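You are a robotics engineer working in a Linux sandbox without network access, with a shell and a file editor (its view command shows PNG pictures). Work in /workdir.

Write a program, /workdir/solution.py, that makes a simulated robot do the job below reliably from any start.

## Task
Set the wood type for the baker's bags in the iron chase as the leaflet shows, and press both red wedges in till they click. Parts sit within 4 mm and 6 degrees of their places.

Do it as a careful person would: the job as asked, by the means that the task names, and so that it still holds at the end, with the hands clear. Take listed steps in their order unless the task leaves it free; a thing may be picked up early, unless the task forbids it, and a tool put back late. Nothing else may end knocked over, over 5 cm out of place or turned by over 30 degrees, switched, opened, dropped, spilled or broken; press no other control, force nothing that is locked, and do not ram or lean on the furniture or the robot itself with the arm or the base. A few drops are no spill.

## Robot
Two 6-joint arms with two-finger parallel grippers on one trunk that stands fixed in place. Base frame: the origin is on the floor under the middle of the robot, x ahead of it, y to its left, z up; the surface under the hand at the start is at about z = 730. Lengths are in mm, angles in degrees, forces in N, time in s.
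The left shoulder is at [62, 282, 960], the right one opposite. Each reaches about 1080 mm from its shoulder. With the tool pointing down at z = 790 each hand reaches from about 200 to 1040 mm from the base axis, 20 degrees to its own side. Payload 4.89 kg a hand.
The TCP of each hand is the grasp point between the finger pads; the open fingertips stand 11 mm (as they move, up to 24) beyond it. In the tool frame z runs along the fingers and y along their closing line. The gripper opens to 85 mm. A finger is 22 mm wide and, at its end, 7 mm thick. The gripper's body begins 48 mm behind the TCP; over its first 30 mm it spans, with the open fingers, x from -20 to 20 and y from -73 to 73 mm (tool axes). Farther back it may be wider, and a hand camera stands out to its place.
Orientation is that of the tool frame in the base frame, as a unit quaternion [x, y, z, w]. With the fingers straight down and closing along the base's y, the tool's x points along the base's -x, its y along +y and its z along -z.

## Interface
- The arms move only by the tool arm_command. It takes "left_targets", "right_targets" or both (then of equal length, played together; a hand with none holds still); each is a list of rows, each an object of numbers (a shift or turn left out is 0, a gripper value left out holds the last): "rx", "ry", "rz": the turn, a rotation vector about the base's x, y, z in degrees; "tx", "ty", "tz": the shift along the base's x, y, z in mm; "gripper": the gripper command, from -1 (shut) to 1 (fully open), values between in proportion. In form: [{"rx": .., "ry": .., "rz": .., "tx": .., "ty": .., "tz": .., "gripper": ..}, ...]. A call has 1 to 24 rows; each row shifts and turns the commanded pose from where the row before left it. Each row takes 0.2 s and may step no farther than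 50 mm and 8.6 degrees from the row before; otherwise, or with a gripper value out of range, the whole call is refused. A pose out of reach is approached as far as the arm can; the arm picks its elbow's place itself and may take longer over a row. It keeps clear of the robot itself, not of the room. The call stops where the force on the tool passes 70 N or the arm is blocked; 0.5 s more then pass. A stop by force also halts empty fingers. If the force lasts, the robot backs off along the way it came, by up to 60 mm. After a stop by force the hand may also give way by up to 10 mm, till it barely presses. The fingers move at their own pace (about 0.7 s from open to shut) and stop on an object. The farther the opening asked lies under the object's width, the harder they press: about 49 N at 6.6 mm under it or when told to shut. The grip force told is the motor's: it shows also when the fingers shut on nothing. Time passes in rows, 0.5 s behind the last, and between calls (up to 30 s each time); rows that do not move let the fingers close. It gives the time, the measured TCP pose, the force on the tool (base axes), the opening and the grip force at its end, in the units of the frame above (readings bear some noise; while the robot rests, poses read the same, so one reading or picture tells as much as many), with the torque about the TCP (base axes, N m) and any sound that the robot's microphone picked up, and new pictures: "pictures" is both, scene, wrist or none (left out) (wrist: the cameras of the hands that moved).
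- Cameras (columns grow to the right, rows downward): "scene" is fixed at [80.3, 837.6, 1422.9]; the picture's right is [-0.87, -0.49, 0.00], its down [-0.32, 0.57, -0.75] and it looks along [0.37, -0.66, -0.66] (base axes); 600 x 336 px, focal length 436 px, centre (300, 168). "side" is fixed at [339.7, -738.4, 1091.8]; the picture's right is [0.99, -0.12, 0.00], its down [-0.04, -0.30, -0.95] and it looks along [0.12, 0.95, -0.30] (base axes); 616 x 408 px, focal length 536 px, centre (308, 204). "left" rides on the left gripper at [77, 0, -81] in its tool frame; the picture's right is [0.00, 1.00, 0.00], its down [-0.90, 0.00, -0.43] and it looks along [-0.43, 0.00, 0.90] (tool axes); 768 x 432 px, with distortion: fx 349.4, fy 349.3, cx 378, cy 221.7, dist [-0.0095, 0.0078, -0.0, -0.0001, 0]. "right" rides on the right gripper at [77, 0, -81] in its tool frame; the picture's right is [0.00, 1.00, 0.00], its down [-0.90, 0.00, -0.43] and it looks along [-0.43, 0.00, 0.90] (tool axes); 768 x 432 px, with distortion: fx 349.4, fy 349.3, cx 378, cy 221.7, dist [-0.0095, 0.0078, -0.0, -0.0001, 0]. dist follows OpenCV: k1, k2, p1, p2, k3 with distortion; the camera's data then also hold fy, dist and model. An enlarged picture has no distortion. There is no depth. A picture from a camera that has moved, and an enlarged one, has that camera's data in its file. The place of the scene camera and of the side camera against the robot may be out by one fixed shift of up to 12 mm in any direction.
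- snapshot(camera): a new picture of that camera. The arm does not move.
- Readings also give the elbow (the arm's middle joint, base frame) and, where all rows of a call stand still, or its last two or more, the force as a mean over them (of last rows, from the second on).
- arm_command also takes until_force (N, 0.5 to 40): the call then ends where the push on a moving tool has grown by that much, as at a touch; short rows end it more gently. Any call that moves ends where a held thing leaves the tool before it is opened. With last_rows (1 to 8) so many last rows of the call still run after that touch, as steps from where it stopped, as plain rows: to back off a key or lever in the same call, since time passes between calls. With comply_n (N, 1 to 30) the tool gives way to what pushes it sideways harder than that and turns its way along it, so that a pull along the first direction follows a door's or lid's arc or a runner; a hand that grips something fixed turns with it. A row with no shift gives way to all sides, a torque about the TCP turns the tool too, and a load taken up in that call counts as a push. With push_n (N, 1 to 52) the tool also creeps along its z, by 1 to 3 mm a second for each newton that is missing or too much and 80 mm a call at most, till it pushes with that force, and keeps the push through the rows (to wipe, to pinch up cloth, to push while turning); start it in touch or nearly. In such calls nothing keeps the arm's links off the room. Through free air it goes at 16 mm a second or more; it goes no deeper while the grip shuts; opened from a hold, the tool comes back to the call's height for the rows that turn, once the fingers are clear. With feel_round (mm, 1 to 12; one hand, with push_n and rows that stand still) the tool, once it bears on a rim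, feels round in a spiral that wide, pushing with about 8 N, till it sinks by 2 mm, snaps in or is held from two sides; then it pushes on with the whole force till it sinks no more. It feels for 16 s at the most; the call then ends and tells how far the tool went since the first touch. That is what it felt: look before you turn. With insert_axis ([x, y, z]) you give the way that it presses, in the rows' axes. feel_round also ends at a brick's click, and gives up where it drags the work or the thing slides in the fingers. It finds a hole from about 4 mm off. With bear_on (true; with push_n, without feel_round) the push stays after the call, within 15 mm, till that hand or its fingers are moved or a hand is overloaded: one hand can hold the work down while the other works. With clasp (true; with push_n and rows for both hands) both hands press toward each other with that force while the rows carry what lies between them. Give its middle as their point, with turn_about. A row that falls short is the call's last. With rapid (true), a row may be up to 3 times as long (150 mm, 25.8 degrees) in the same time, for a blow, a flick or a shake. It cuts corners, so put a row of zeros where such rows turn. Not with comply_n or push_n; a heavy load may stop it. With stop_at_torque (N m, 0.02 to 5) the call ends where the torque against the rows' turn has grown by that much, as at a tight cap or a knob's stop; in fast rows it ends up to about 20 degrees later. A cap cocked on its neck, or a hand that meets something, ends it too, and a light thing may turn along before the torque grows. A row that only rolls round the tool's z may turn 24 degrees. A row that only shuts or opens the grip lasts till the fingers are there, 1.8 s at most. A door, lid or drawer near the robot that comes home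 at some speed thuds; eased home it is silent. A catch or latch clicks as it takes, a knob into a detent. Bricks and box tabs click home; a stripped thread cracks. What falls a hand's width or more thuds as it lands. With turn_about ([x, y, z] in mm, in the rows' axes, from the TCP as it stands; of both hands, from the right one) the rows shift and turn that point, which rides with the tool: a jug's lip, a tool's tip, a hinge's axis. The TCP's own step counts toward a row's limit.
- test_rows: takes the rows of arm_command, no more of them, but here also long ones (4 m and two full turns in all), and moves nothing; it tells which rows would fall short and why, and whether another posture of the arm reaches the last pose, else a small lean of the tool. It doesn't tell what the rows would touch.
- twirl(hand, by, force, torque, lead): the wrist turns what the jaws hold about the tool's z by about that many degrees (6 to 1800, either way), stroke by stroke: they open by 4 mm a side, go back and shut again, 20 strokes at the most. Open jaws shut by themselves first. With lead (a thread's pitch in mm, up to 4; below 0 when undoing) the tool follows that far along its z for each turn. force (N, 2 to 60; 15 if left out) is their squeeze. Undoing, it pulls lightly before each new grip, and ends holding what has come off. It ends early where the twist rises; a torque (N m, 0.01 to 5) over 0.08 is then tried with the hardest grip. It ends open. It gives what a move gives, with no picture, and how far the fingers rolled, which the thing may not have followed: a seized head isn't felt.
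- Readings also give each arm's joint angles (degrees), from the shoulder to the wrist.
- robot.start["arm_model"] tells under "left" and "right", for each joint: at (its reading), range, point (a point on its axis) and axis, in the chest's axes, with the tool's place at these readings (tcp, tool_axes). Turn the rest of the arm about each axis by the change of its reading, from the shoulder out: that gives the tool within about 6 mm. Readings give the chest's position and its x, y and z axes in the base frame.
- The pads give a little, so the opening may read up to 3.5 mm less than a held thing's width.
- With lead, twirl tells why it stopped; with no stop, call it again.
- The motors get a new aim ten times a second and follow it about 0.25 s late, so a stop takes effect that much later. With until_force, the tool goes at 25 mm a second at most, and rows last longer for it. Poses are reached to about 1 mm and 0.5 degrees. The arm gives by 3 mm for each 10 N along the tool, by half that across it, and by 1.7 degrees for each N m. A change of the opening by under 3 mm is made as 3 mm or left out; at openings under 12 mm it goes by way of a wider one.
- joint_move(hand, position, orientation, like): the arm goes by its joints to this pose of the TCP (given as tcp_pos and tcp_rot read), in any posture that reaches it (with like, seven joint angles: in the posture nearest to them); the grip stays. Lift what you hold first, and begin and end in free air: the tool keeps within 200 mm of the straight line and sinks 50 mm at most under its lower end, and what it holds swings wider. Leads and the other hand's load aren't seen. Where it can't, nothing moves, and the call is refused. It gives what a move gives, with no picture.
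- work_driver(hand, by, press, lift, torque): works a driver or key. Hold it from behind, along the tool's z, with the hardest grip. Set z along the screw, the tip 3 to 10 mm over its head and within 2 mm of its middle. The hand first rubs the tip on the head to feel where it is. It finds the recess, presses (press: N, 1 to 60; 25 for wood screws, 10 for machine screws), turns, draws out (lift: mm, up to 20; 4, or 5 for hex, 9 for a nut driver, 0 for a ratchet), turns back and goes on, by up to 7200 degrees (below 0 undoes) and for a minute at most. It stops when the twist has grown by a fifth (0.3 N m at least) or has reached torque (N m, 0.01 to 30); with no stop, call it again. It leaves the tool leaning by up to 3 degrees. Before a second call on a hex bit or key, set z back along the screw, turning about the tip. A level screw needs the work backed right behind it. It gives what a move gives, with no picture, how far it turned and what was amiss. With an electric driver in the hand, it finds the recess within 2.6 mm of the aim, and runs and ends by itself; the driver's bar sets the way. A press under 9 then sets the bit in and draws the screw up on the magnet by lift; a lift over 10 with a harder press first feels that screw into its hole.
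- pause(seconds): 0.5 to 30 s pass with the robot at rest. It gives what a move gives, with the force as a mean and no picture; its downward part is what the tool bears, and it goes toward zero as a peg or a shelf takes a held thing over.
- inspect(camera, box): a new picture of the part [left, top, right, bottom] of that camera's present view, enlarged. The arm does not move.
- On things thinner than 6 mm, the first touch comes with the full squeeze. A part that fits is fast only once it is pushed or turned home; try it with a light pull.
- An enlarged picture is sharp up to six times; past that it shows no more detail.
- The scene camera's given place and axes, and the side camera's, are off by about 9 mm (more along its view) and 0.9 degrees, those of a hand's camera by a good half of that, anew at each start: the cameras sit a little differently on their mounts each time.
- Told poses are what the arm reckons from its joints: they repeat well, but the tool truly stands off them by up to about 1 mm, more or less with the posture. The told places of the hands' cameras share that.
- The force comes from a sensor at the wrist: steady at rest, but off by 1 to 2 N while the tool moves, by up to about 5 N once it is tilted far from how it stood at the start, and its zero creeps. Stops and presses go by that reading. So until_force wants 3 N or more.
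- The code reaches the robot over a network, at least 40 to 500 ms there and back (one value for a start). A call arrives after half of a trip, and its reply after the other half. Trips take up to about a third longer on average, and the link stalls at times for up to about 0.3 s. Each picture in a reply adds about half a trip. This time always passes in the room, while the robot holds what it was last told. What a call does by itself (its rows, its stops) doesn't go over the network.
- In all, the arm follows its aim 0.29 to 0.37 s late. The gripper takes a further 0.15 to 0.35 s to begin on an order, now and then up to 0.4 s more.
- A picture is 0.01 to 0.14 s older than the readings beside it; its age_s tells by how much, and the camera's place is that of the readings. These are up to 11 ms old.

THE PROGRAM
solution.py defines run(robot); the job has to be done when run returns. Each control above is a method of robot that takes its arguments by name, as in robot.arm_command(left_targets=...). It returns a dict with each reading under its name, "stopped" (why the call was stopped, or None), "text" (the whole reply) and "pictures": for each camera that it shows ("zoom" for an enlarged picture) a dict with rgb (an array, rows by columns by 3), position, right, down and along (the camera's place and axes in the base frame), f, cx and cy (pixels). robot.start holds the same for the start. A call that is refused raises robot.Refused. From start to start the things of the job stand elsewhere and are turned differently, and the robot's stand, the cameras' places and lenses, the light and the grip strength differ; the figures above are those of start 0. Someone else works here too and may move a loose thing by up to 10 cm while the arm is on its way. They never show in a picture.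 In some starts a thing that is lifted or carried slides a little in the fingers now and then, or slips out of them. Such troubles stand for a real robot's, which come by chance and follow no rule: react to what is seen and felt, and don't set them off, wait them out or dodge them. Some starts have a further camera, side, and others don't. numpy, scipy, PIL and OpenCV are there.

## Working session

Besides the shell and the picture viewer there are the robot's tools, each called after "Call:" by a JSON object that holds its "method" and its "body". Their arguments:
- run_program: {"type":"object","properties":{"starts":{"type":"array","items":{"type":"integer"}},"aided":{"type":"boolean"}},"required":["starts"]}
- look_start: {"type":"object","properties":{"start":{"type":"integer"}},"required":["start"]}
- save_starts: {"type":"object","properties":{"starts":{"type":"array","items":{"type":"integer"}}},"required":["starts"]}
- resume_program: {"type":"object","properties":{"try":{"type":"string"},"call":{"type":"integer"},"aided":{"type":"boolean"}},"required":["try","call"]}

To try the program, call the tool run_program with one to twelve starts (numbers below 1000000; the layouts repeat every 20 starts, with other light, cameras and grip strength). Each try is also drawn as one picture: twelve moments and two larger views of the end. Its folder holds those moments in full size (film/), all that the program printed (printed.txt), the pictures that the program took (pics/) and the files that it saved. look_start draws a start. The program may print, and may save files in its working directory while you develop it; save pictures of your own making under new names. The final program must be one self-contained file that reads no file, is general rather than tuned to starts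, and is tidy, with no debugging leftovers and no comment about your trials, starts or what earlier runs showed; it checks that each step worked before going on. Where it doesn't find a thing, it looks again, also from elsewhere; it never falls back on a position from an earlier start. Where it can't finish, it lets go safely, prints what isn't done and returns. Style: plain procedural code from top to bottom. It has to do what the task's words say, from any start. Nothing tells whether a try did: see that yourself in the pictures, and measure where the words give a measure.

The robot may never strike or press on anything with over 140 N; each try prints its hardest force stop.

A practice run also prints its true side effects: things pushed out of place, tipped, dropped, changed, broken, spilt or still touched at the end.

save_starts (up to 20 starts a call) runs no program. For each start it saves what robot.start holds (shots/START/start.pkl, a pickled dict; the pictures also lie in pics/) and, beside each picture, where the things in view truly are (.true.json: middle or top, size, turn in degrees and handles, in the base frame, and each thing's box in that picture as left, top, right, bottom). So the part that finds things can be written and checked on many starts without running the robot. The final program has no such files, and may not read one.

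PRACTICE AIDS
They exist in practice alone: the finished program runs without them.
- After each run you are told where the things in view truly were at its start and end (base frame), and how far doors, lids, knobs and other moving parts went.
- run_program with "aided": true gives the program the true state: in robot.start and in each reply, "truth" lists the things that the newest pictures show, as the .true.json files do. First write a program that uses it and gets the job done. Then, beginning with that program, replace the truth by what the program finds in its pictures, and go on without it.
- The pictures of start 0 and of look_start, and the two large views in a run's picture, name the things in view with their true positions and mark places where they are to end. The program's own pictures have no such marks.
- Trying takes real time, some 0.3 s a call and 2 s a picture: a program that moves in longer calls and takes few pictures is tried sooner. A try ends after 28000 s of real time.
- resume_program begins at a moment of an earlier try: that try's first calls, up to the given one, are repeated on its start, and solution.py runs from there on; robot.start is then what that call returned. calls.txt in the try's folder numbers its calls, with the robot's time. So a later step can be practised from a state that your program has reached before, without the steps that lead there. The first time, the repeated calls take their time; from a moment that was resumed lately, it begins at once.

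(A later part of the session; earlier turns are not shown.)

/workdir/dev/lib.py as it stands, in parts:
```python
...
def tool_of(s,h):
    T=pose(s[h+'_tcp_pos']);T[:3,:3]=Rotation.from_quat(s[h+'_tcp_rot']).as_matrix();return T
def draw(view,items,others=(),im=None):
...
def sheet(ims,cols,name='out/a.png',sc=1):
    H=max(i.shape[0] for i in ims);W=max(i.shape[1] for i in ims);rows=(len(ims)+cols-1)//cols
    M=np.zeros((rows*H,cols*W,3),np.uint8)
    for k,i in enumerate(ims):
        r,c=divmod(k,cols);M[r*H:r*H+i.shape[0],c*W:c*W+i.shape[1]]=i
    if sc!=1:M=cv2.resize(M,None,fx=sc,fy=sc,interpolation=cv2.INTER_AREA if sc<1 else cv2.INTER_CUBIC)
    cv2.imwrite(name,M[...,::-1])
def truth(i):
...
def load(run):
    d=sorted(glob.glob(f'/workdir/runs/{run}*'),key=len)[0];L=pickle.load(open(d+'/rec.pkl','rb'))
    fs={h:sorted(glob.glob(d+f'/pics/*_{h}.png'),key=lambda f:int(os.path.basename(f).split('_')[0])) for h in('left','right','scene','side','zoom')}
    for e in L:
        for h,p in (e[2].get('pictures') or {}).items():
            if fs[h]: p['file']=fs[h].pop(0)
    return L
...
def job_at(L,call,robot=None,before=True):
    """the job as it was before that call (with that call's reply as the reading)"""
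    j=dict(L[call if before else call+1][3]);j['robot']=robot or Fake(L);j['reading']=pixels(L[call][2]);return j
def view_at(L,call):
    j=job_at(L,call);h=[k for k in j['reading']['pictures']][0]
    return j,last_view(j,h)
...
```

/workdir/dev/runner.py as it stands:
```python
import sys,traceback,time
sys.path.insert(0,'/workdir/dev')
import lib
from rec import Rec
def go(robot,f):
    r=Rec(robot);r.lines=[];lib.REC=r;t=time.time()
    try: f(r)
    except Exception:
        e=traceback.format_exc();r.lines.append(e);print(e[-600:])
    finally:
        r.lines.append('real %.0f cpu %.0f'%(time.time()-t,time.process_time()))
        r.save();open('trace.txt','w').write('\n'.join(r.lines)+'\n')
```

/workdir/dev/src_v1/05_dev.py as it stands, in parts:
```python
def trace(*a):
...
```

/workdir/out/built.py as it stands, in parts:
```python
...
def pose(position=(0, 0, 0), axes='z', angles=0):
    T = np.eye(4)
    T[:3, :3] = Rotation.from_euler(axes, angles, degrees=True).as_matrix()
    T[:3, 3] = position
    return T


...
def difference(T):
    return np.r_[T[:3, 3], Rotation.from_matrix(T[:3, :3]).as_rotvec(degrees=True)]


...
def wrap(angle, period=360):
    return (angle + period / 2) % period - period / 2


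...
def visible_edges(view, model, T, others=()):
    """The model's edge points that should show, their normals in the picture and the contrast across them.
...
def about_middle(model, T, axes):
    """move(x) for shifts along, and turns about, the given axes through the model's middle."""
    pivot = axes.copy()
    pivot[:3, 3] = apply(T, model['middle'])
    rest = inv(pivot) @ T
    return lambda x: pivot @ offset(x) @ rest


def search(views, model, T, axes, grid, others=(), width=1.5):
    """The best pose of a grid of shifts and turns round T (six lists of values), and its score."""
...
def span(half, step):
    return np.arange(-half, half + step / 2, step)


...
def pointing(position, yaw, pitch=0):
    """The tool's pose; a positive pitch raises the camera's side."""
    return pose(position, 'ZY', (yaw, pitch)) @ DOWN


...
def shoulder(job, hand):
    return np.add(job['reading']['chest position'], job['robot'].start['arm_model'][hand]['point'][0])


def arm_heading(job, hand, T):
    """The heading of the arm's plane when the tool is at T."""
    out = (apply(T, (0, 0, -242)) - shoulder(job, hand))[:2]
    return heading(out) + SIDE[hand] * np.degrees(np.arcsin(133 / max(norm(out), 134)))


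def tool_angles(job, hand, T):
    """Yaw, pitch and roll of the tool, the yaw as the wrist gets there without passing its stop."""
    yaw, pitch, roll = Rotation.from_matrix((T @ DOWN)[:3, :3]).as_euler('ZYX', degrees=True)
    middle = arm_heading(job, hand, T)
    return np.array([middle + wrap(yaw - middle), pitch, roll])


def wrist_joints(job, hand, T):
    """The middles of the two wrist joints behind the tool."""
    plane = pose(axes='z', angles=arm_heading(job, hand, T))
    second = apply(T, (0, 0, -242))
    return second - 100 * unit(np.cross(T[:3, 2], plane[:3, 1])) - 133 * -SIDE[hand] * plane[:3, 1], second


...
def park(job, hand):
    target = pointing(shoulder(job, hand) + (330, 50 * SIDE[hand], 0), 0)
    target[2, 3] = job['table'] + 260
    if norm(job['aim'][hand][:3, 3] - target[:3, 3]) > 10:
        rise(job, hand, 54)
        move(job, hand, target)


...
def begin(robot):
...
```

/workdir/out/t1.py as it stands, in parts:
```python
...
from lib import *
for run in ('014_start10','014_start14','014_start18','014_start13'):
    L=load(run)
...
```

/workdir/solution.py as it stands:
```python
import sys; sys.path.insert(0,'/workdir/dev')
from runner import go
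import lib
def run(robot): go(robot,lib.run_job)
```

View /workdir/out/a.png

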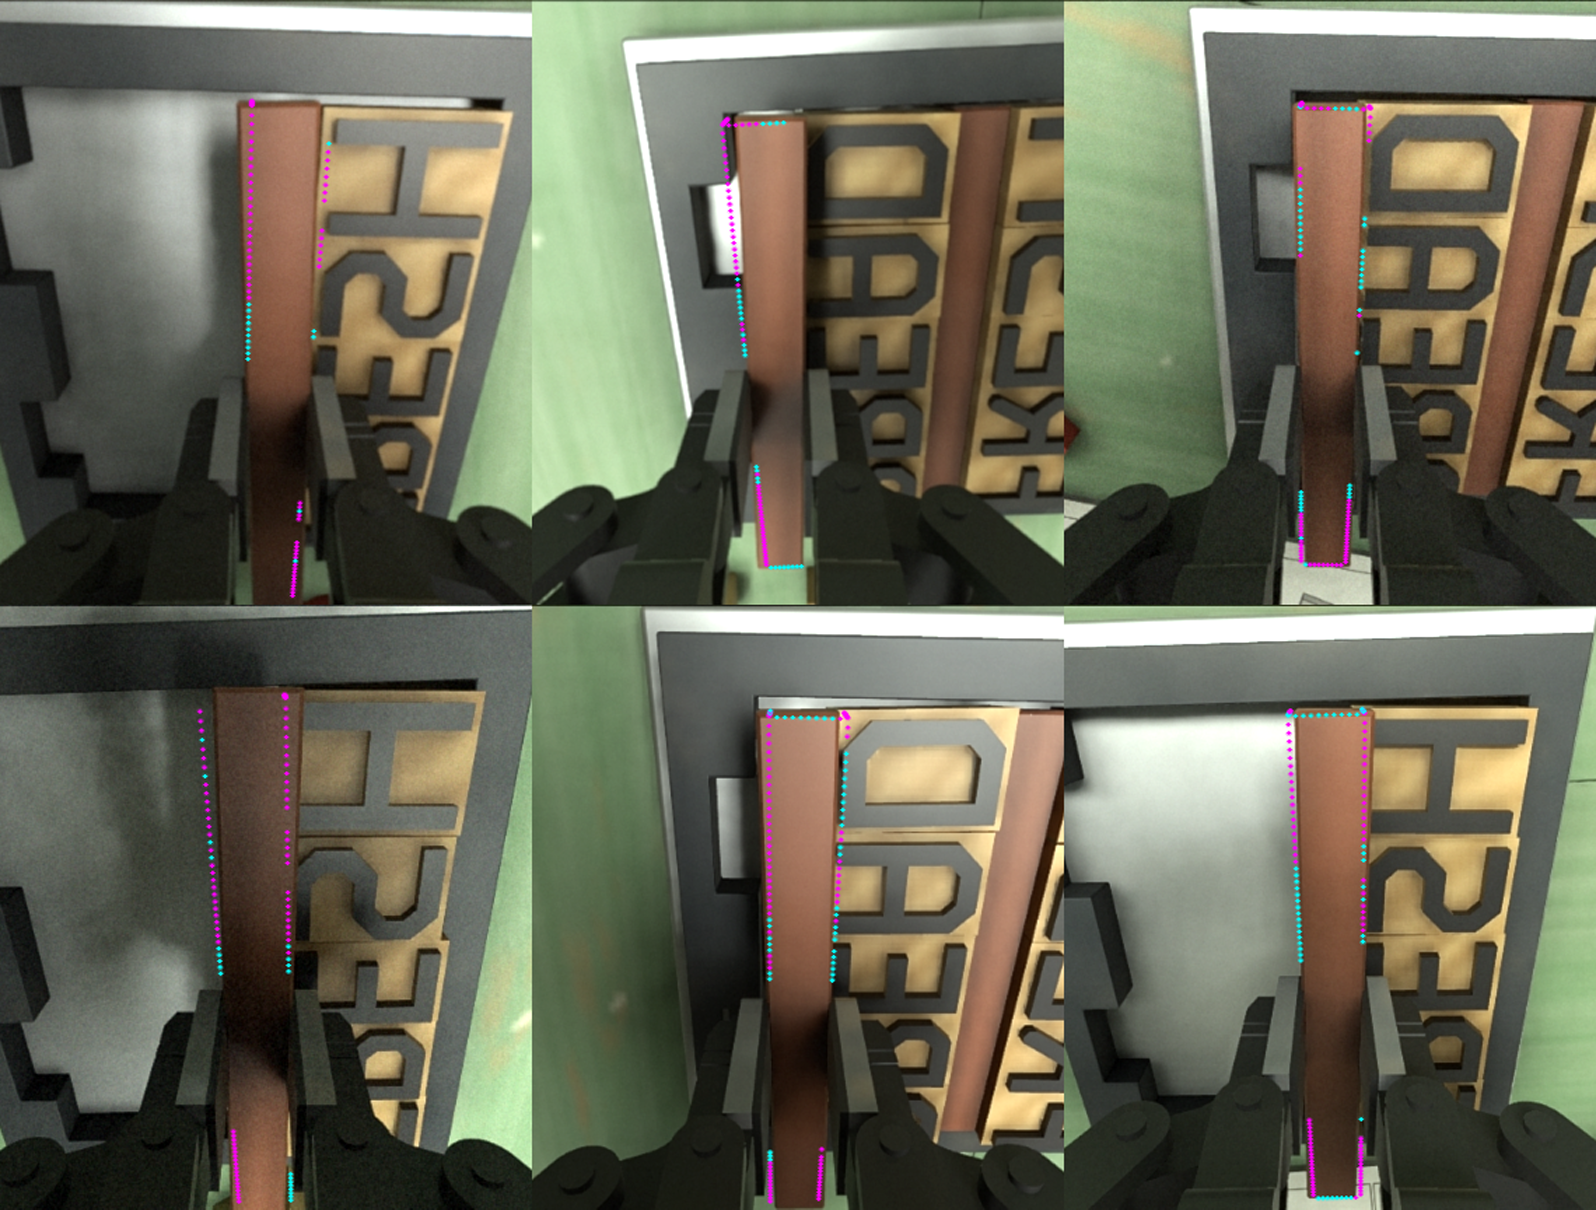

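```bash
cd /workdir; cat > out/t3.py <<'EOF'
import re,glob,numpy as np
for f in sorted(glob.glob('runs/01[124]_start*/trace.txt')):
    kind=None;n=0
    for l in open(f):
        m=re.match(r'\[(\d+)\] take (\w+)',l)
        if m: kind=m.group(2)
        m=re.match(r'\[(\d+)\] in hand ([\d.]+) \[(.*)\]',l)
        if m:
            v=np.array(m.group(3).split(),float);n+=1
            if kind!='strip' and (np.abs(v[:3]).max()>1.5 or np.abs(v[3:]).max()>1.5 or float(m.group(2))<.8): print(f.split('/')[1],m.group(1),kind,m.group(2),v)
EOF
python out/t3.py; grep -n "slid" runs/014_start*/calls.txt | head; ls runs/014_start8; sed -n 1,5p runs/014_start8/calls.txt | cut -c1-300
```

```text
012_start1 118 H 1.00 [ 0.43  0.01  2.7   0.   -0.37 -0.01]
012_start11 331 D 0.97 [ 0.54 -0.06  2.08 -0.   -0.39  0.01]
012_start11 415 wedge 0.97 [-0.64 -0.    2.92 -0.   -0.17  0.  ]
012_start2 160 B 0.97 [ 1.22 -0.    2.36  0.   -0.32 -0.02]
012_start2 415 wedge 0.96 [-1.29 -0.03  1.81  0.   -0.16 -0.  ]
014_start12 325 wedge 0.97 [-1.36  0.    2.86 -0.   -0.17  0.  ]
014_start12 390 wedge 0.91 [-0.99  0.    1.74  0.   -0.1  -0.  ]
014_start13 98 S 0.77 [ 1.33  0.02 -1.16 -0.01 -0.13  0.04]
014_start13 175 H 0.77 [ 0.72  0.07 -0.17 -0.01 -0.06  0.06]
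014_start15 208 R 0.98 [ 0.61 -0.11  3.01  0.   -0.11 -0.02]
014_start17 116 S 0.94 [ 1.01  0.2  -1.82  0.   -0.1   0.  ]
014_start17 138 H 0.99 [ 1.47  0.2  -2.07  0.   -0.09  0.02]
014_start17 328 wedge 0.71 [-1.26  0.01  1.72  0.   -0.12 -0.01]
014_start17 371 wedge 0.98 [-0.57  0.03  3.67 -0.   -0.13  0.  ]
014_start18 215 E 0.94 [ 0.46  0.08  2.21  0.01  0.02 -0.03]
014_start18 305 wedge 0.97 [-1.6   0.    2.72  0.   -0.16 -0.  ]
014_start19 171 B 0.79 [ 0.56 -0.1  -0.63 -0.01  0.01  0.05]
014_start21 161 B 0.89 [ 0.27 -0.09  2.64  0.   -0.3  -0.03]
014_start21 385 wedge 0.95 [-1.4   0.    2.07  0.   -0.12 -0.  ]
014_start8 39 F 0.74 [ 0.82  0.04  1.13  0.01 -0.05 -0.03]
014_start8 64 F 0.76 [ 0.2   0.04 -1.04  0.01 -0.   -0.04]
014_start8 82 R 0.76 [ 0.54 -0.01 -0.8   0.01 -0.08 -0.04]
014_start8 234 B 0.79 [-0.2   0.08  0.15  0.01  0.04 -0.05]
014_start8 325 R 0.72 [ 1.47 -0.07 -0.66  0.01 -0.04 -0.05]
014_start8 344 E 0.72 [-0.35  0.07 -0.85  0.01 -0.03 -0.03]
014_start8 385 D 0.74 [ 1.33 -0.01 -0.68  0.01  0.   -0.04]
014_start8 478 wedge 0.79 [ 0.03 -0.01  0.22  0.   -0.12 -0.02]
014_start9 202 F 0.72 [ 1.04  0.12 -0.16 -0.   -0.02  0.03]
014_start9 224 F 0.78 [-0.44  0.21  0.62 -0.   -0.1   0.05]
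014_start9 310 R 0.74 [-0.31  0.05 -0.46 -0.01 -0.08  0.05]
014_start9 347 E 0.62 [-0.51  0.08  0.21 -0.01  0.    0.03]
014_start9 365 S 0.75 [ 0.74  0.08 -1.17 -0.01 -0.09  0.04]
014_start9 468 E 0.61 [-0.24  0.08 -0.49 -0.   -0.06  0.03]
014_start9 718 wedge 0.79 [-0.57  0.05  0.75 -0.    0.17  0.  ]
calls.txt
film
film.png
pics
printed.txt
rec.pkl
solution.py
trace.txt
1 1.9 s arm_command
2 4.1 s arm_command
3 6.6 s arm_command
4 8.3 s arm_command
5 10.4 s arm_command
```

```bash
cd /workdir; awk -F'[][]' '($2>=20 && $2<=135)' runs/014_start9/trace.txt | cut -c1-200; for s in 8 9 13; do grep -B3 -A4 "chase does not" runs/014_start$s/trace.txt | cut -c1-160; done
```

```text
[42] camera left [  -0.09  -36.48 -111.7     0.54   -0.23    0.9 ] chase [636.07 -49.22 741.9   -0.    -0.   -90.85] misfit 0.11 5
[54] camera right [   7.84  -33.71 -114.76    0.26   -0.78    2.36] chase [635.34 -50.19 741.6   -0.    -0.   -92.28] misfit 0.13 4
[57] examine F read F 0.96 1.00 [415.44 327.69 729.9   -0.     0.    97.62]
[61] take F right 0.99 [-1.08  0.02  0.01  0.   -0.   -1.79]
[64] gripped 42.20 42.00 42.90 [-0.4   0.13 -0.99  0.08  0.09 -0.25]
[67] in hand 0.81 [ 1.    0.13 -0.06 -0.01 -0.02  0.04]
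[67] chase 0.74 [-1.75  2.48 -0.05  0.    0.    0.25]
[67] set 
[69] lower [54.1 39. ] 0.80 -> [54.56 39.55  1.67 -0.16 -0.11 -0.28] None
[70] slide (0, 1, 0) True [55.55 41.   37.8 ] [-0.8, 0.5, -0.1]
[72] slide (1, 0, 0) True [57.65 40.88 37.8 ] [0.1, 1.1, 0.5]
[76] chase 0.42 [-1.7   0.53 -0.01  0.    0.   -0.12]
[76] set 
[76] confirm F 0.98
[76] error F [-2.65  1.44  0.17  0.   -0.03 -2.31]
[76] MISHAP the letter F does not seem to sit in its place
[79] stray F 125 0.56 [ 675.85 -104.94  745.55    3.23    6.01  -92.67] from [-0.5  -0.06]
[82] pinpoint F 0.55 [53.25 42.04  5.28 -6.64  6.59 -0.89] edges [0.9, 0.91] [ 1.51  2.16 -4.47  7.7  -6.22 -1.26]
[82] error F [-2.85  1.64  0.45  0.94  0.24 -2.22]
[86] gripped 24.80 25.00 42.90 [-0.24 -0.48 -0.   -0.02  0.11  0.09]
[89] in hand 0.82 [ 0.15  0.23 -0.1  -0.   -0.22  0.05]
[92] down [-1.21  0.52 -0.93 -0.18 -0.14  0.01]
[98] chase 0.94 [-0.13  0.06 -0.02 -0.    0.   -0.02]
[98] set 
[101] examine F read F 0.95 0.97 [485.65  76.13 729.9    0.    -0.   114.88]
[105] take F right 0.99 [-0.6   1.02  0.01  0.   -0.   -1.7 ]
[108] gripped 42.20 42.00 42.40 [-0.34 -0.06 -0.59 -0.13 -0.19  0.19]
[112] in hand 0.88 [ 0.8   0.12 -0.77 -0.01  0.01  0.04]
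[112] chase 0.32 [-1.93  1.61 -0.03  0.    0.    0.26]
[112] set 
[114] lower [54.1 39. ] 1.69 -> [54.06 38.8   1.58  0.01  0.2   0.13] None
[115] slide (0, 1, 0) True [55.21 43.78 36.4 ] [-1.2, 0.5, 0.1]
[117] slide (1, 0, 0) True [55.32 43.49 36.5 ] [0.3, 1.1, 0.3]
[121] chase 0.40 [-1.73  0.6  -0.01  0.    0.   -0.09]
[121] set 
[121] confirm F 0.98
[121] error F [-2.64  1.53  0.12  0.   -0.03 -2.6 ]
[121] MISHAP the letter F does not seem to sit in its place
[124] stray F 125 0.56 [ 675.6  -105.57  746.18   -0.25    4.95  -93.71] from [-0.53 -0.44]
[127] pinpoint F 0.53 [53.   42.24  6.09 -7.62  6.67  0.63] edges [0.91, 0.91] [ 2.    2.29 -4.61  8.59 -7.16 -3.2 ]
[127] error F [-2.69  1.9   1.01  0.82 -0.66 -2.58]
[131] gripped 24.80 25.00 42.90 [-0.14 -0.36  0.12  0.3   0.01  0.18]
[134] in hand 0.92 [-0.15  0.22  0.52 -0.   -0.23  0.06]
[36] gripped 42.10 42.00 62.30 [-0.57 -0.29 -0.67 -0.07  0.14 -0.23]
[39] in hand 0.74 [ 0.82  0.04  1.13  0.01 -0.05 -0.03]
[39] chase 0.48 [ 1.71 -1.61  0.01 -0.   -0.   -0.22]
[39] MISHAP the chase does not seem to be where it was
[42] in hand 0.82 [-0.12  0.09  0.44  0.01 -0.03 -0.03]
[45] down [ 0.11  0.54 -1.16 -0.17 -0.04 -0.05]
[51] chase 0.93 [ 0.05  0.31  0.06 -0.    0.    0.04]
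[51] set 
--
[228] gripped 42.10 42.00 61.80 [-0.34  0.1  -0.17  0.    0.    0.23]
[231] in hand 0.81 [ 0.12  0.08 -0.94  0.01 -0.11 -0.05]
[231] chase 0.19 [-0.49  0.92 -0.   -0.    0.    0.17]
[231] MISHAP the chase does not seem to be where it was
[234] in hand 0.79 [-0.2   0.08  0.15  0.01  0.04 -0.05]
[237] down [-0.42  0.07 -0.82 -0.2   0.   -0.25]
[243] chase 0.93 [ 0.01  0.32  0.03 -0.    0.    0.04]
[243] set F(-0.1 -0.1 0.1) R(0.2 -0.0 -0.2) E(0.2 -0.2 0.0) S(0.0 -0.2 -0.3) H(0.0 -0.1 -0.0) s(-0.4 0.1 -0.0)
[483] gripped 42.20 42.00 42.20 [-0.22  0.67  0.32 -0.24 -0.4  -0.18]
[487] in hand 0.89 [ 0.49  0.12 -0.39 -0.01 -0.11  0.06]
[487] chase 0.55 [0.09 0.32 0.02 0.   0.   0.82]
[487] MISHAP the chase does not seem to be where it was
[490] in hand 0.91 [ 0.26  0.05 -0.3  -0.01 -0.11  0.05]
[493] down [ 0.12  0.23 -0.7  -0.24  0.13 -0.04]
[499] chase 0.94 [ 0.01  0.03 -0.01 -0.    0.   -0.08]
[499] set F(-0.3 0.1 0.0) R(-0.3 0.1 -0.0) E(-0.4 0.1 0.0) S(-0.5 0.1 -0.0) H(-0.8 0.2 -0.1) s(0.3 0.1 -0.6) B(-0.2 0.2 -0.2) R(-0.1 0.0 0.0) E(-1.1 -0.5 -1.2)
--
[715] gripped 30.30 30.00 42.10 [ 0.5  -0.05 -0.21  0.02 -0.11 -0.15]
[718] in hand 0.79 [-0.57  0.05  0.75 -0.    0.17  0.  ]
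[718] chase 0.34 [-0.08 -1.34  0.01 -0.   -0.   -0.21]
[718] MISHAP the chase does not seem to be where it was
[721] in hand 0.98 [ 0.08 -0.02  0.12 -0.   -0.26  0.02]
[724] down [ 0.43  0.64  0.78 -0.01  0.02 -0.06]
[730] chase 0.95 [-0.14  0.07  0.01 -0.    0.   -0.08]
[730] set F(-0.3 0.0 0.0) R(-0.2 0.1 0.0) E(-0.4 0.1 0.0) S(-0.5 0.1 -0.1) H(-0.8 0.1 -0.2) s(0.2 -0.7 -0.2) B(-0.2 0.1 -0.2) R(-0.1 0.2 -0.0) E(0.0 0.2 -0.1) A
[511] gripped 30.40 30.00 41.00 [-0.29 -0.02  0.1   0.12  0.23 -0.36]
[514] in hand 0.99 [ 0.   -0.   -0.03 -0.   -0.02  0.02]
[514] chase 0.50 [ 1.01  0.85 -0.01  0.   -0.   -0.21]
[514] MISHAP the chase does not seem to be where it was
[517] in hand 0.98 [-0.22  0.01  0.31 -0.   -0.05  0.02]
[520] down [-0.46 -0.43  0.39  0.02  0.06 -0.22]
[528] chase 0.96 [ 0.17  0.17  0.1   0.   -0.   -0.02]
[528] set F(-0.3 -0.1 0.2) R(-0.1 -0.1 0.1) E(0.1 -0.1 0.2) S(-0.1 -0.2 -0.2) H(-0.3 -0.9 0.1) s(0.7 -0.6 -0.1) B(-0.4 -0.2 0.2) R(-0.5 -0.3 0.6) E(-0.3 -0.5 0.
```

```bash
cd /workdir; cat > out/t4.py <<'EOF'
import sys; sys.path.insert(0,'dev')
from lib import *
import re
for f in sorted(glob.glob('runs/01[2-9]_start*/trace.txt')):
    i=int(f.split('start')[1].split('/')[0])
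    ch=[t for t in truth(i%20) if t[0]=='chase'][0]
    out=[]
    for l in open(f):
        m=re.match(r'\[(\d+)\] camera (\w+) \[(.*?)\] chase \[(.*?)\] misfit (\S+) (\d)',l)
        if m:
            a=np.array(m.group(3).split(),float);c=np.array(m.group(4).split(),float)
            out.append('%s%s mount %s xy %s yaw %5.2f mf %s n%s'%(m.group(2)[0],m.group(1),a,c[:2]-ch[1][:2],wrap(c[5]-ch[2]),m.group(5),m.group(6)))
    print(i,ch[1][:2],ch[2]);print('   '+'\n   '.join(out))
EOF
python out/t4.py
```

```text
1 [680.  50.] -94.0
   l16 mount [   0.66  -34.21 -113.25    0.51   -0.81    0.19] xy [0.5  0.49] yaw  0.25 mf 0.21 n5
   r28 mount [  -5.46  -40.39 -107.13   -0.04   -0.08   -0.23] xy [0.59 0.39] yaw  0.49 mf 0.14 n5
11 [816. -43.] -162.0
   l16 mount [   2.82  -33.86 -109.84   -0.42   -0.56    0.71] xy [-0.64 -0.5 ] yaw -0.59 mf 0.15 n5
   r28 mount [  -1.27  -33.16 -108.78    0.04   -0.69    0.57] xy [-0.13 -0.46] yaw -0.54 mf 0.25 n5
2 [727.  97.] -179.0
   l16 mount [  -6.44  -40.02 -113.11    0.35    0.29   -0.29] xy [0.16 0.51] yaw  0.94 mf 0.16 n5
   r28 mount [   2.9   -32.58 -102.02    0.09   -0.29    0.75] xy [0.61 0.16] yaw -0.19 mf 0.18 n5
3 [772.  39.] 107.0
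   l16 mount [  -2.81  -30.03 -110.21   -0.25    0.36   -0.53] xy [-0.19 -0.33] yaw  0.67 mf 0.13 n5
   r28 mount [   0.68  -36.19 -100.88   -0.44    0.59    0.08] xy [ 0.14 -0.76] yaw  0.53 mf 0.19 n5
4 [730. -69.] 90.0
   l17 mount [   4.64  -32.17 -100.13    0.22   -0.46    1.33] xy [ 0.04 -0.28] yaw -1.54 mf 0.17 n5
   r29 mount [   0.24  -29.51 -102.44    0.29    0.22   -0.64] xy [-0.29 -0.09] yaw  0.43 mf 0.21 n5
5 [595.  27.] 4.0
   l27 mount [   4.59  -30.89 -113.53    0.18   -0.06   -0.72] xy [ 0.26 -0.45] yaw  0.94 mf 0.15 n5
   r39 mount [   1.62  -36.21 -100.83   -0.25   -0.05    0.88] xy [ 0.45 -0.11] yaw -0.29 mf 0.12 n5
6 [ 707. -106.] -161.0
   l17 mount [  -0.52  -35.6  -105.42    0.06   -0.09   -1.19] xy [-0.98 -0.11] yaw  0.56 mf 0.13 n5
   r29 mount [   1.17  -35.11 -113.41    0.39   -0.13    0.39] xy [-0.75  0.4 ] yaw  0.18 mf 0.16 n5
7 [587.  21.] 10.0
   l17 mount [   1.85  -39.45 -108.14   -0.21    0.04   -0.13] xy [-0.57  0.48] yaw -0.04 mf 0.17 n5
   r29 mount [   0.23  -40.34 -104.84    0.58    0.04   -0.7 ] xy [0.35 0.29] yaw -0.26 mf 0.18 n5
10 [ 687. -136.] -178.0
   l17 mount [   0.47  -33.01 -106.78    0.04   -0.07    0.65] xy [-0.59 -0.57] yaw -0.82 mf 0.11 n5
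   r29 mount [  -1.03  -32.25 -110.26   -0.26    0.34    0.  ] xy [-0.05 -0.32] yaw -0.01 mf 0.14 n5
12 [729. -32.] 13.0
   l17 mount [   2.5   -28.14 -110.55    0.18    0.17   -0.66] xy [-0.13  0.34] yaw  0.06 mf 0.15 n4
   r29 mount [  -0.65  -33.23 -111.28   -0.22   -0.04   -1.36] xy [-0.57  0.81] yaw  0.68 mf 0.12 n5
13 [581.  21.] 92.0
   l17 mount [  -2.27  -37.52 -101.27    0.35    0.35   -1.09] xy [-0.14 -0.57] yaw  1.33 mf 0.18 n5
   r29 mount [  3.14 -35.66 -98.05   0.21  -0.59   1.69] xy [-0.31  0.74] yaw -2.03 mf 0.17 n4
14 [466.   0.] -95.0
   l17 mount [   1.93  -34.65 -106.16    0.14   -0.29    1.23] xy [-0.39  0.22] yaw -0.36 mf 0.13 n5
   l42 mount [   1.06  -35.56 -106.05   -0.09   -0.06    0.47] xy [-0.51  0.2 ] yaw  0.42 mf 0.19 n5
   r54 mount [  -0.83  -32.45 -113.41   -0.01   -0.67    0.22] xy [-0.11  0.4 ] yaw  0.24 mf 0.15 n5
15 [676. -11.] -178.0
   l17 mount [   3.7   -38.31 -107.4    -0.48    0.23   -0.34] xy [-0.26  0.34] yaw  0.01 mf 0.16 n5
   r29 mount [ -4.9  -28.3  -97.89  -0.36   0.22   0.74] xy [0.08 0.28] yaw -0.66 mf 0.18 n5
16 [598. -32.] -179.0
   l17 mount [  0.13 -31.23 -99.65   0.21  -0.21  -1.48] xy [-0.13  0.14] yaw  1.16 mf 0.13 n5
   r29 mount [   5.56  -37.85 -104.84    0.22    0.15    0.23] xy [0.34 0.4 ] yaw  0.77 mf 0.11 n5
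17 [655. -66.] 5.0
   l30 mount [ -1.61 -39.45 -98.68  -0.46  -0.26  -0.76] xy [0.5  0.46] yaw  0.30 mf 0.13 n4
   r42 mount [  -0.93  -28.02 -106.03    0.08    0.01   -0.86] xy [-0.32  0.61] yaw  1.32 mf 0.12 n5
18 [551.   9.] 178.0
   l17 mount [   1.44  -41.74 -108.99    0.04   -0.09    0.15] xy [-0.34 -0.87] yaw -0.78 mf 0.19 n5
   r29 mount [  -0.13  -30.67 -106.17   -0.13    0.6    -1.12] xy [ 0.27 -0.39] yaw  0.72 mf 0.17 n5
19 [ 645. -128.] -3.0
   l17 mount [   0.95  -35.94 -105.66   -0.07   -0.69   -0.03] xy [-0.26  0.31] yaw  0.14 mf 0.14 n5
   r29 mount [   0.11  -33.44 -107.93    0.21   -0.46    1.32] xy [-0.67  0.44] yaw -1.13 mf 0.13 n5
21 [680.  50.] -94.0
   l16 mount [  -2.65  -29.49 -102.52   -0.43    0.21   -1.37] xy [0.33 0.79] yaw  1.10 mf 0.16 n5
   r28 mount [   0.05  -37.99 -100.29    0.19   -0.03    0.13] xy [0.78 0.42] yaw  0.14 mf 0.08 n4
8 [673.  48.] 81.0
   l16 mount [  -4.63  -33.7  -105.29    0.44    0.33   -1.56] xy [1.31 0.19] yaw  1.77 mf 0.19 n5
   r28 mount [   2.84  -37.3  -106.57    0.49    0.68   -0.06] xy [0.05 0.61] yaw -0.44 mf 0.17 n5
9 [636. -50.] -90.0
   l17 mount [   0.6   -36.52 -111.66    0.51   -0.42    1.51] xy [0.22 0.9 ] yaw -1.49 mf 0.19 n5
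   l42 mount [  -0.09  -36.48 -111.7     0.54   -0.23    0.9 ] xy [0.07 0.78] yaw -0.85 mf 0.11 n5
   r54 mount [   7.84  -33.71 -114.76    0.26   -0.78    2.36] xy [-0.66 -0.19] yaw -2.28 mf 0.13 n4
```

```bash
cd /workdir; cat > out/t5.py <<'EOF'
import sys; sys.path.insert(0,'dev')
from lib import *
ims=[]
for run in ('014_start9','014_start14','014_start17','013_start5','014_start13','014_start12','014_start21'):
    L=load(run)
    for c in range(7,30):
        if not L[c][2].get('pictures'): continue
        if L[c][3]['chase'] is None: continue
        j,v=view_at(L,c)
        model=MODELS['chase']
        start,s=search([v],model,j['chase'],np.eye(4),[span(21,3),span(21,3),[0],[0],[0],span(4,2)],width=2.5)
        T,q=fit([v],model,about_middle(model,start,np.eye(4)),[10,10,10,1.5,1.5,5],(),(5,3,1.6))
        e=visible_edges(v,model,T)
        if q<0.7 or len(e['points'])<=100:
            print(run,c,v['hand'],round(s,2),round(q,2),len(e['points']),difference(inv(j['chase'])@T))
            ims.append(draw(v,[('chase',T)]))
sheet(ims[:9],3,sc=.7)
EOF
python out/t5.py
```

```text
014_start9 23 right 0.6 0.68 315 [-6.91  1.86  0.51 -0.44  0.18  1.68]
014_start9 24 right 0.44 0.43 322 [ 7.69 -1.37  4.43 -0.32  1.22  1.64]
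014_start9 25 right 0.45 0.33 350 [11.22 -3.52  5.8  -1.64  0.06  1.61]
014_start9 27 left 0.87 0.85 100 [ 0.2  -1.07 -0.76  0.29 -0.14  1.51]
014_start14 23 right 0.56 0.41 319 [ 4.3   3.48 -6.27 -0.92  2.46  0.36]
014_start14 25 right 0.42 0.37 413 [4.08 0.66 4.16 0.41 0.96 0.92]
014_start14 27 left 0.37 0.56 291 [ 1.84 23.02 -3.65 -0.38 -0.46  1.36]
014_start17 8 left 0.39 0.49 399 [ 4.65 -2.55  6.27 -1.29  0.91 -0.33]
014_start17 11 left 0.43 0.45 428 [ 2.91  1.75  4.8  -0.81  0.31 -0.89]
014_start17 12 left 0.41 0.57 408 [ 7.65  1.54  6.16  1.34 -0.17 -1.41]
014_start17 13 left 0.45 0.49 417 [19.61 -4.35  3.28 -1.57  4.15 -3.2 ]
014_start17 15 left 0.97 1.0 27 [ 5.4  -6.14  0.58 -0.05  0.06 -0.9 ]
014_start17 21 left 0.42 0.65 314 [-3.34 -3.26  2.01 -0.68  0.16  0.19]
014_start17 25 left 0.45 0.44 437 [ 1.19  6.88 -1.43 -0.81  0.29 -0.28]
014_start17 26 left 0.45 0.54 452 [ 3.4  -6.41  0.36 -1.72 -0.32  0.3 ]
013_start5 8 left 0.46 0.47 430 [ 8.82 10.55 -2.96  0.6   2.97 -0.67]
013_start5 12 left 0.44 0.37 408 [ 6.85 -7.57  5.18 -0.34 -0.85 -0.01]
013_start5 14 left 0.41 0.61 371 [ 5.8   6.7   3.15  0.5  -2.13 -0.56]
013_start5 17 left 0.42 0.36 372 [-7.47 -7.63  7.04 -0.04 -0.7  -0.15]
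013_start5 18 left 0.39 0.35 456 [-12.53  -3.19   8.39   0.5   -0.35  -0.01]
014_start13 8 left 0.4 0.61 295 [-2.46  8.08  4.42  2.79  0.03  0.04]
014_start13 20 right 0.42 0.52 403 [-7.49  7.88 -4.53  0.66 -0.8  -1.92]
014_start13 23 right 0.39 0.48 342 [-0.11  3.72  2.2   0.22  0.11 -1.6 ]
014_start12 8 left 0.44 0.6 396 [21.83  6.71 -0.84  0.25  0.86 -0.09]
014_start12 12 left 0.43 0.35 417 [ -5.86 -12.51   5.78  -0.19  -0.99  -0.2 ]
014_start12 23 right 0.49 0.66 371 [ 5.13  1.3   1.82 -0.36 -0.21 -0.67]
014_start21 22 right 0.46 0.47 290 [-0.94 -1.67  5.34 -1.47 -0.78 -0.19]
```

View /workdir/out/a.png

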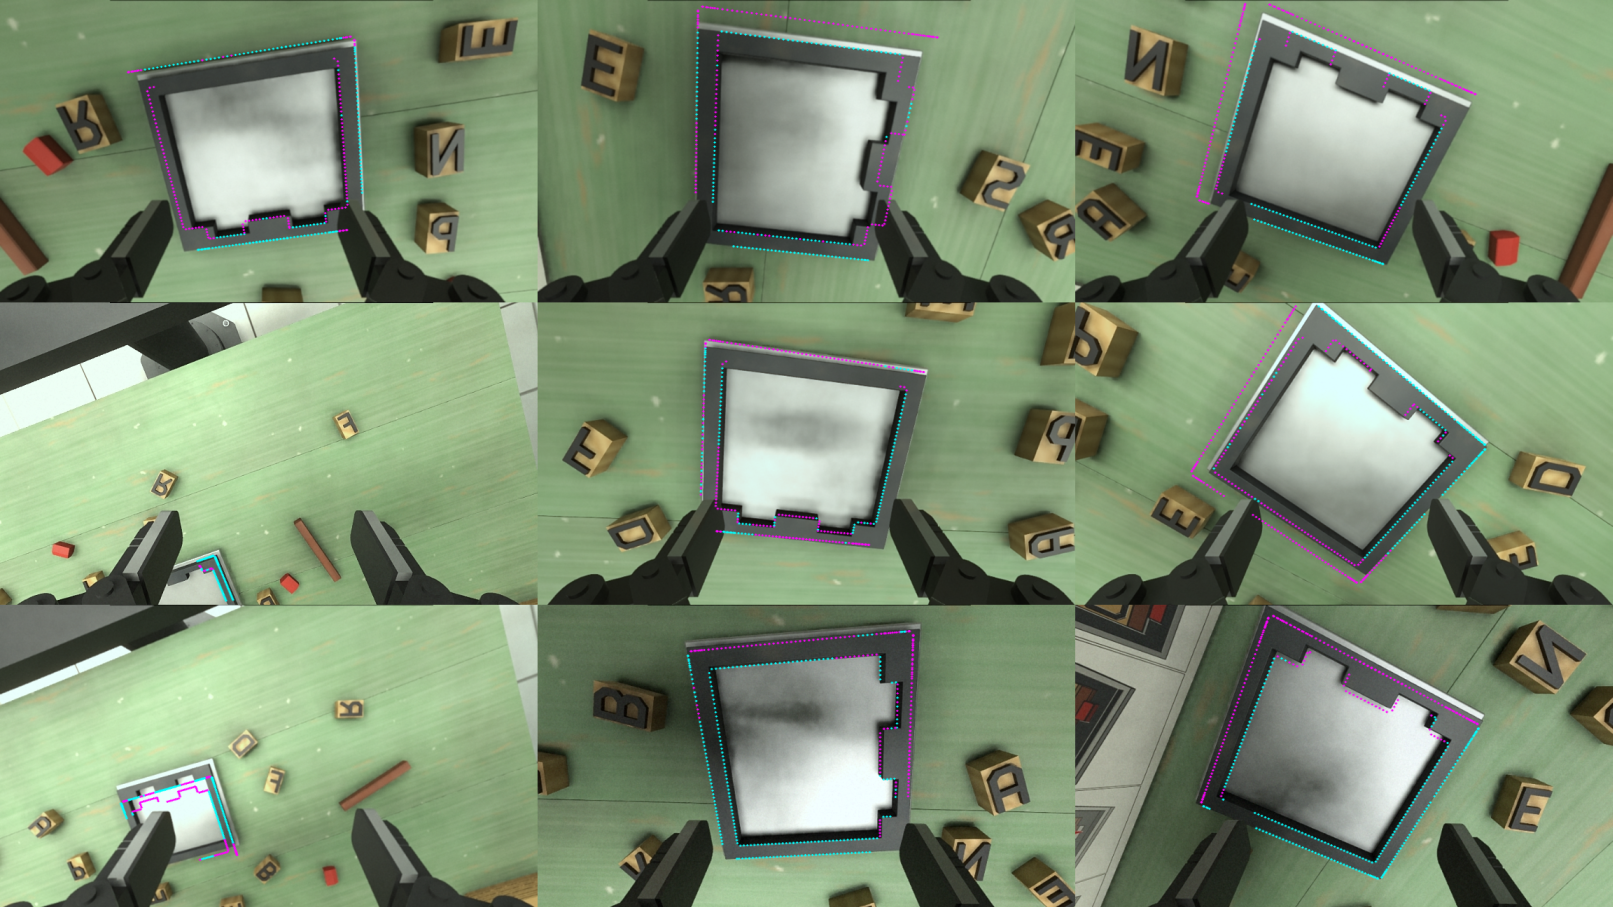

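```bash
cd /workdir; cat > out/t6.py <<'EOF'
import sys,time; sys.path.insert(0,'dev')
from lib import *
qs=[];t=time.time()
for d in sorted(glob.glob('runs/01[2-4]_start*')):
    run=d.split('/')[1];L=load(run);o=[]
    for c in range(7,27):
        if not L[c][2].get('pictures') or L[c][3]['chase'] is None: continue
        j,v=view_at(L,c)
        if v['tool'][2,3]>1000: continue
        model=MODELS['chase']
        start,s=search([v],model,j['chase'],np.eye(4),[span(21,3),span(21,3),span(12,4),[0],[0],span(4,2)],width=2.5)
        T,q=fit([v],model,about_middle(model,start,np.eye(4)),[10,10,10,1.5,1.5,5],(),(5,3,1.6))
        o.append('%.2f/%.2f(%+.0f)'%(s,q,(T[2,3]-j['chase'][2,3])));qs.append(q)
    print(run,' '.join(o))
print(np.sort(qs)[:20],time.time()-t,len(qs))
EOF
python out/t6.py
```

```text
012_start1 0.78/0.78(-6) 0.66/0.91(-6) 0.66/0.95(-6) 0.76/1.00(-6) 0.85/0.98(-6) 0.67/0.98(+1) 0.80/0.90(+1) 0.83/0.78(+2) 0.71/0.98(+1) 0.82/0.99(+1)
012_start11 0.58/0.84(-4) 0.68/0.66(-3) 0.74/0.89(-4) 0.80/0.99(-4) 0.88/0.96(-4) 0.60/0.89(-2) 0.74/0.92(-3) 0.65/0.88(-2) 0.87/0.93(-3) 0.73/0.94(-3)
012_start2 0.68/0.87(-4) 0.76/0.88(-6) 0.67/0.87(-5) 0.70/0.94(-6) 0.77/0.98(-5) 0.76/0.99(+6) 0.90/0.97(+5) 0.70/0.95(+6) 0.91/0.97(+6) 0.82/0.99(+5)
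012_start3 0.84/0.81(-5) 0.60/0.79(-5) 0.59/0.95(-5) 0.88/0.99(-5) 0.86/0.99(-5) 0.74/0.85(+6) 0.86/0.99(+6) 0.79/0.92(+6) 0.75/0.90(+6) 0.92/0.98(+6)
013_start4 0.74/0.90(+7) 0.64/0.94(+6) 0.61/0.96(+7) 0.77/0.98(+6) 0.84/0.98(+6) 0.57/0.94(+2) 0.90/0.94(+2) 0.82/0.94(+2) 0.64/0.99(+2) 0.85/0.97(+2)
013_start5 0.78/0.90(-7) 0.71/0.86(-7) 0.69/0.97(-8) 0.71/0.97(-7) 0.75/0.96(-7) 0.64/0.83(-7) 0.75/0.94(-8) 0.73/0.83(-7) 0.74/0.98(-7) 0.76/0.96(-8) 0.72/0.89(-8) 0.79/0.97(-8) 0.77/0.97(-8) 0.74/0.95(-7) 0.73/0.89(-8)
013_start6 0.65/0.94(+1) 0.77/0.94(+1) 0.81/0.96(+1) 0.78/0.98(+1) 0.87/0.99(+1) 0.68/0.94(-6) 0.77/0.94(-6) 0.70/0.95(-5) 0.66/0.98(-6) 0.74/0.99(-6)
013_start7 0.66/0.80(-2) 0.71/0.89(-1) 0.68/0.98(-1) 0.69/0.99(-2) 0.72/0.99(-2) 0.65/0.93(+5) 0.84/0.99(+5) 0.66/0.95(+5) 0.88/0.93(+5) 0.71/0.98(+5)
014_start10 0.59/0.75(-1) 0.70/0.92(-0) 0.74/0.96(-1) 0.77/0.98(-1) 0.74/0.97(-1) 0.63/0.92(-4) 0.85/0.97(-5) 0.68/0.80(-4) 0.88/0.88(-5) 0.84/0.98(-5)
014_start12 0.66/0.87(-7) 0.72/0.82(-7) 0.79/0.94(-7) 0.79/0.96(-7) 0.80/0.96(-7) 0.62/0.85(-5) 0.90/0.99(-6) 0.67/0.83(-5) 0.77/0.88(-6) 0.68/0.99(-6)
014_start13 0.84/0.89(+7) 0.72/0.99(+7) 0.67/0.98(+7) 0.75/0.99(+6) 0.84/1.00(+6) 0.69/0.99(+9) 0.66/0.98(+9) 0.83/0.97(+9) 0.74/0.99(+8) 0.89/1.00(+8)
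014_start14 0.80/0.95(+0) 0.68/0.97(+0) 0.67/0.97(+0) 0.73/0.99(+0) 0.69/1.00(+0) 0.58/0.98(-8) 0.78/0.99(-8) 0.87/0.96(-8) 0.76/0.97(-7) 0.77/0.99(-8)
014_start15 0.56/0.76(-0) 0.72/0.82(-0) 0.67/0.99(-0) 0.80/0.99(-0) 0.72/0.97(-0) 0.62/0.95(+7) 0.81/0.98(+6) 0.76/0.79(+7) 0.80/0.97(+7) 0.71/0.98(+6)
014_start16 0.75/0.97(+6) 0.74/0.95(+6) 0.77/1.00(+6) 0.74/0.99(+6) 0.70/0.99(+6) 0.77/0.98(+3) 0.84/0.99(+3) 0.81/0.97(+3) 0.95/0.99(+3) 0.76/0.99(+3)
014_start17 0.63/0.95(+9) 0.74/0.95(+9) 0.76/0.98(+9) 0.78/1.00(+9) 0.79/0.99(+9) 0.75/0.77(+10) 0.75/0.90(+9) 0.76/0.95(+9) 0.82/0.99(+9) 0.81/0.99(+9)
014_start18 0.59/0.78(-0) 0.74/0.96(+0) 0.71/0.98(+0) 0.80/0.99(-0) 0.72/1.00(-0) 0.74/1.00(-2) 0.82/0.99(-2) 0.80/0.97(-2) 0.85/0.99(-2) 0.84/0.99(-2)
014_start19 0.67/0.73(+1) 0.69/0.92(+1) 0.70/0.98(+1) 0.78/1.00(+1) 0.79/0.99(+1) 0.68/0.93(-2) 0.93/1.00(-2) 0.68/0.80(-2) 0.83/0.97(-2) 0.78/0.98(-2)
014_start21 0.65/0.91(+2) 0.71/0.99(+2) 0.65/0.97(+2) 0.77/0.99(+2) 0.79/0.91(+1) 0.67/0.98(+7) 0.73/0.95(+7) 0.81/0.86(+8) 0.64/0.98(+7) 0.86/1.00(+7)
014_start8 0.69/0.78(+2) 0.73/0.96(+1) 0.69/0.91(+2) 0.69/0.98(+1) 0.87/0.99(+1) 0.59/0.93(+1) 0.80/0.96(+1) 0.78/0.77(+2) 0.67/0.97(+1) 0.75/0.99(+1)
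014_start9 0.76/0.82(-3) 0.64/0.88(-4) 0.62/0.96(-4) 0.75/1.00(-4) 0.82/1.00(-4) 0.62/0.82(-8) 0.71/0.99(-8) 0.85/0.81(-8) 0.75/0.88(-9) 0.78/0.99(-9)
[0.66 0.73 0.75 0.76 0.77 0.77 0.78 0.78 0.78 0.78 0.79 0.79 0.8  0.8  0.8  0.81 0.81 0.82 0.82 0.82] 66.50792098045349 205
```

```bash
cd /workdir; cat > out/t7.py <<'EOF'
import sys,time; sys.path.insert(0,'dev')
from lib import *
L=load('014_start10')
for h in HANDS:
    m=L[0][2]['arm_model'][h]
    print(h,{k:v for k,v in m.items() if k in('at','range','point')})
j=job_at(L,124)
for c in (121,124):
    r=L[c][2];h='right' if c==121 else 'left'
    T=tool_of(r,h);f,s=wrist_joints(j,h,T);a=r[h+'_joint angles'][3]
    print(norm(f-shoulder(j,h)),np.sqrt(425**2+392**2+2*425*392*np.cos(np.radians(a))))
for x in (300,340,395,430,460):
    T=pointing((x,-394,752),0);f,s=wrist_joints(j,'right',T);print(x,norm(f-shoulder(j,'right')))
P=np.array([t[1][:2] for i in range(20) for t in truth(i) if t[0] in list(WIDTHS)+['strip','wedge']]);print(P.min(0),P.max(0),np.sort(norm(np.c_[P[:,0],abs(P[:,1])]-(60,420),axis=1))[:12])
EOF
python out/t7.py; grep -l test_rows runs/*/solution.py
```

```text
left {'at': [24.38, 16.83, 0.0, 84.19, 100.99, 90.0, 24.34], 'range': [[-170.0, 170.0], [-95.0, 112.0], [0.0, 0.0], [2.0, 164.0], [-66.0, 273.0], [-170.0, 170.0], [-175.0, 175.0]], 'point': [[60.0, 420.0, 0.0], [3.0, 294.3, 0.0], [3.0, 294.3, 0.0], [169.2, 362.8, 406.8], [519.7, 204.0, 331.9], [467.2, 88.3, 331.9], [558.3, 47.1, 231.8]]}
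right {'at': [-13.92, 0.92, 0.0, 101.96, 102.89, 90.0, -13.94], 'range': [[-170.0, 170.0], [-95.0, 112.0], [0.0, 0.0], [2.0, 164.0], [-66.0, 273.0], [-170.0, 170.0], [-175.0, 175.0]], 'point': [[60.0, -420.0, 0.0], [93.2, -286.1, 0.0], [93.2, -286.1, 0.0], [68.3, -414.9, 424.9], [439.3, -506.8, 337.5], [469.8, -383.5, 337.5], [566.9, -407.6, 237.5]]}
291.352777005987 291.09612473048225
741.2284822525531 741.4845612235531
300 107.03914680617967
340 151.64765041800868
395 211.33368500559584
430 248.59687381467995
460 280.21878279593074
[ 323. -572.] [904. 597.] [269.11 321.21 336.01 344.31 344.93 353.41 353.48 355.6  362.77 366.98 382.69 385.25]
```

```bash
cd /workdir; cp solution.py out/stub.py; cat > solution.py <<'EOF'
import sys,pickle; sys.path.insert(0,'/workdir/dev')
from lib import *
def run(robot):
    job=begin(robot)
    for h in HANDS: park(job,h)
    hand='right';start=job['aim'][hand];out=[]
    def rows_to(a,b):
        ends=np.array([np.r_[T[:3,3],tool_angles(job,hand,T)] for T in (a,b)])
        path=[pose(p[:3],'ZYX',p[3:])@DOWN for p in np.linspace(ends[0],ends[1],4)]
        return [dict(zip(('tx','ty','tz','rx','ry','rz'),map(float,np.r_[q[:3,3]-p[:3,3],difference(q@inv(p))[3:]]))) for p,q in zip(path,path[1:])]
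    pts=[(x,y) for x in (230,270,310,350,400,460) for y in (-600,-420,-250,-100,50,200,300)]+[(x,y) for x in (460,520,600,680) for y in (300,380,460)]
    for x,y in pts:
        for turn in (-160,-90,0,90,160):
            T=pointing((x,y,826),0);T=pointing((x,y,826),arm_heading(job,hand,T)+turn)
            r=robot.test_rows(right_targets=rows_to(start,T)+[dict(tz=-80.0)])
            f,s=wrist_joints(job,hand,T)
            out.append((x,y,turn,norm(f-shoulder(job,hand)),arm_heading(job,hand,T),{k:v for k,v in r.items() if k!='pictures'}))
    pickle.dump(out,open('reach.pkl','wb'))
    print(out[0][-1]['text'][:500]);print(out[-1][-1]['text'][:500])
EOF
```

```text
(no output)
```

Call:
{"method": "run_program", "body": {"starts": [0]}}

```text
start 0: the program ran to its end; ended at 24 s after 272 calls; force stops 0; side effects: none; picture: runs/015_start0/film.png
truly, at the start (base frame, mm): iron chase middle [554.0, 118.0, 742.0], turned -80.0 degrees; letter f block middle [616.0, 384.0, 742.0], turned -174.0 degrees; letter r block middle [710.0, 300.0, 742.0], turned -124.0 degrees; letter e block middle [439.0, -213.0, 742.0], turned -74.0 degrees; letter s block middle [663.0, -121.0, 742.0], turned -90.0 degrees; letter h block middle [610.0, -263.0, 742.0], turned 135.0 degrees; spacer strip middle [504.0, 312.0, 737.0], turned 150.0 degrees; letter b block middle [671.0, 525.0, 742.0], turned 8.0 degrees; letter r block middle [461.0, 415.0, 742.0], turned 122.0 degrees; letter e block middle [698.0, 144.0, 742.0], turned -174.0 degrees; letter a block middle [582.0, -120.0, 742.0], turned 48.0 degrees; letter d block middle [550.0, 597.0, 742.0], turned -127.0 degrees; spacer strip middle [323.0, -142.0, 737.0], turned 91.0 degrees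; locking wedge middle [595.0, 455.0, 737.0], turned 33.0 degrees; locking wedge middle [687.0, 86.0, 737.0], turned 140.0 degrees; letter n block middle [568.0, -55.0, 742.0], turned -88.0 degrees
truly, at the end (base frame, mm): iron chase middle [554.0, 118.0, 742.0], turned -80.0 degrees; letter f block middle [616.0, 384.0, 742.0], turned -174.0 degrees; letter r block middle [710.0, 300.0, 742.0], turned -124.0 degrees; letter e block middle [439.0, -213.0, 742.0], turned -74.0 degrees; letter s block middle [663.0, -121.0, 742.0], turned -90.0 degrees; letter h block middle [610.0, -263.0, 742.0], turned 135.0 degrees; spacer strip middle [504.0, 312.0, 737.0], turned 150.0 degrees; letter b block middle [671.0, 525.0, 742.0], turned 8.0 degrees; letter r block middle [461.0, 415.0, 742.0], turned 122.0 degrees; letter e block middle [698.0, 144.0, 742.0], turned -174.0 degrees; letter a block middle [582.0, -120.0, 742.0], turned 48.0 degrees; letter d block middle [550.0, 597.0, 742.0], turned -127.0 degrees; spacer strip middle [323.0, -142.0, 737.0], turned 91.0 degrees; locking wedge middle [595.0, 455.0, 737.0], turned 33.0 degrees; locking wedge middle [687.0, 86.0, 737.0], turned 140.0 degrees
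right hand would fall short: row 4 (row 4: the arm would meet the robot's body; short by 80.0 mm and 0.0 degrees; another posture of the arm reaches the last pose)
right hand would fall short: row 3, 4 (row 3: joint 3 at its end (1 is at the shoulder); short by 172.0 mm and 36.0 degrees; no clear posture reaches the last pose from here)
```

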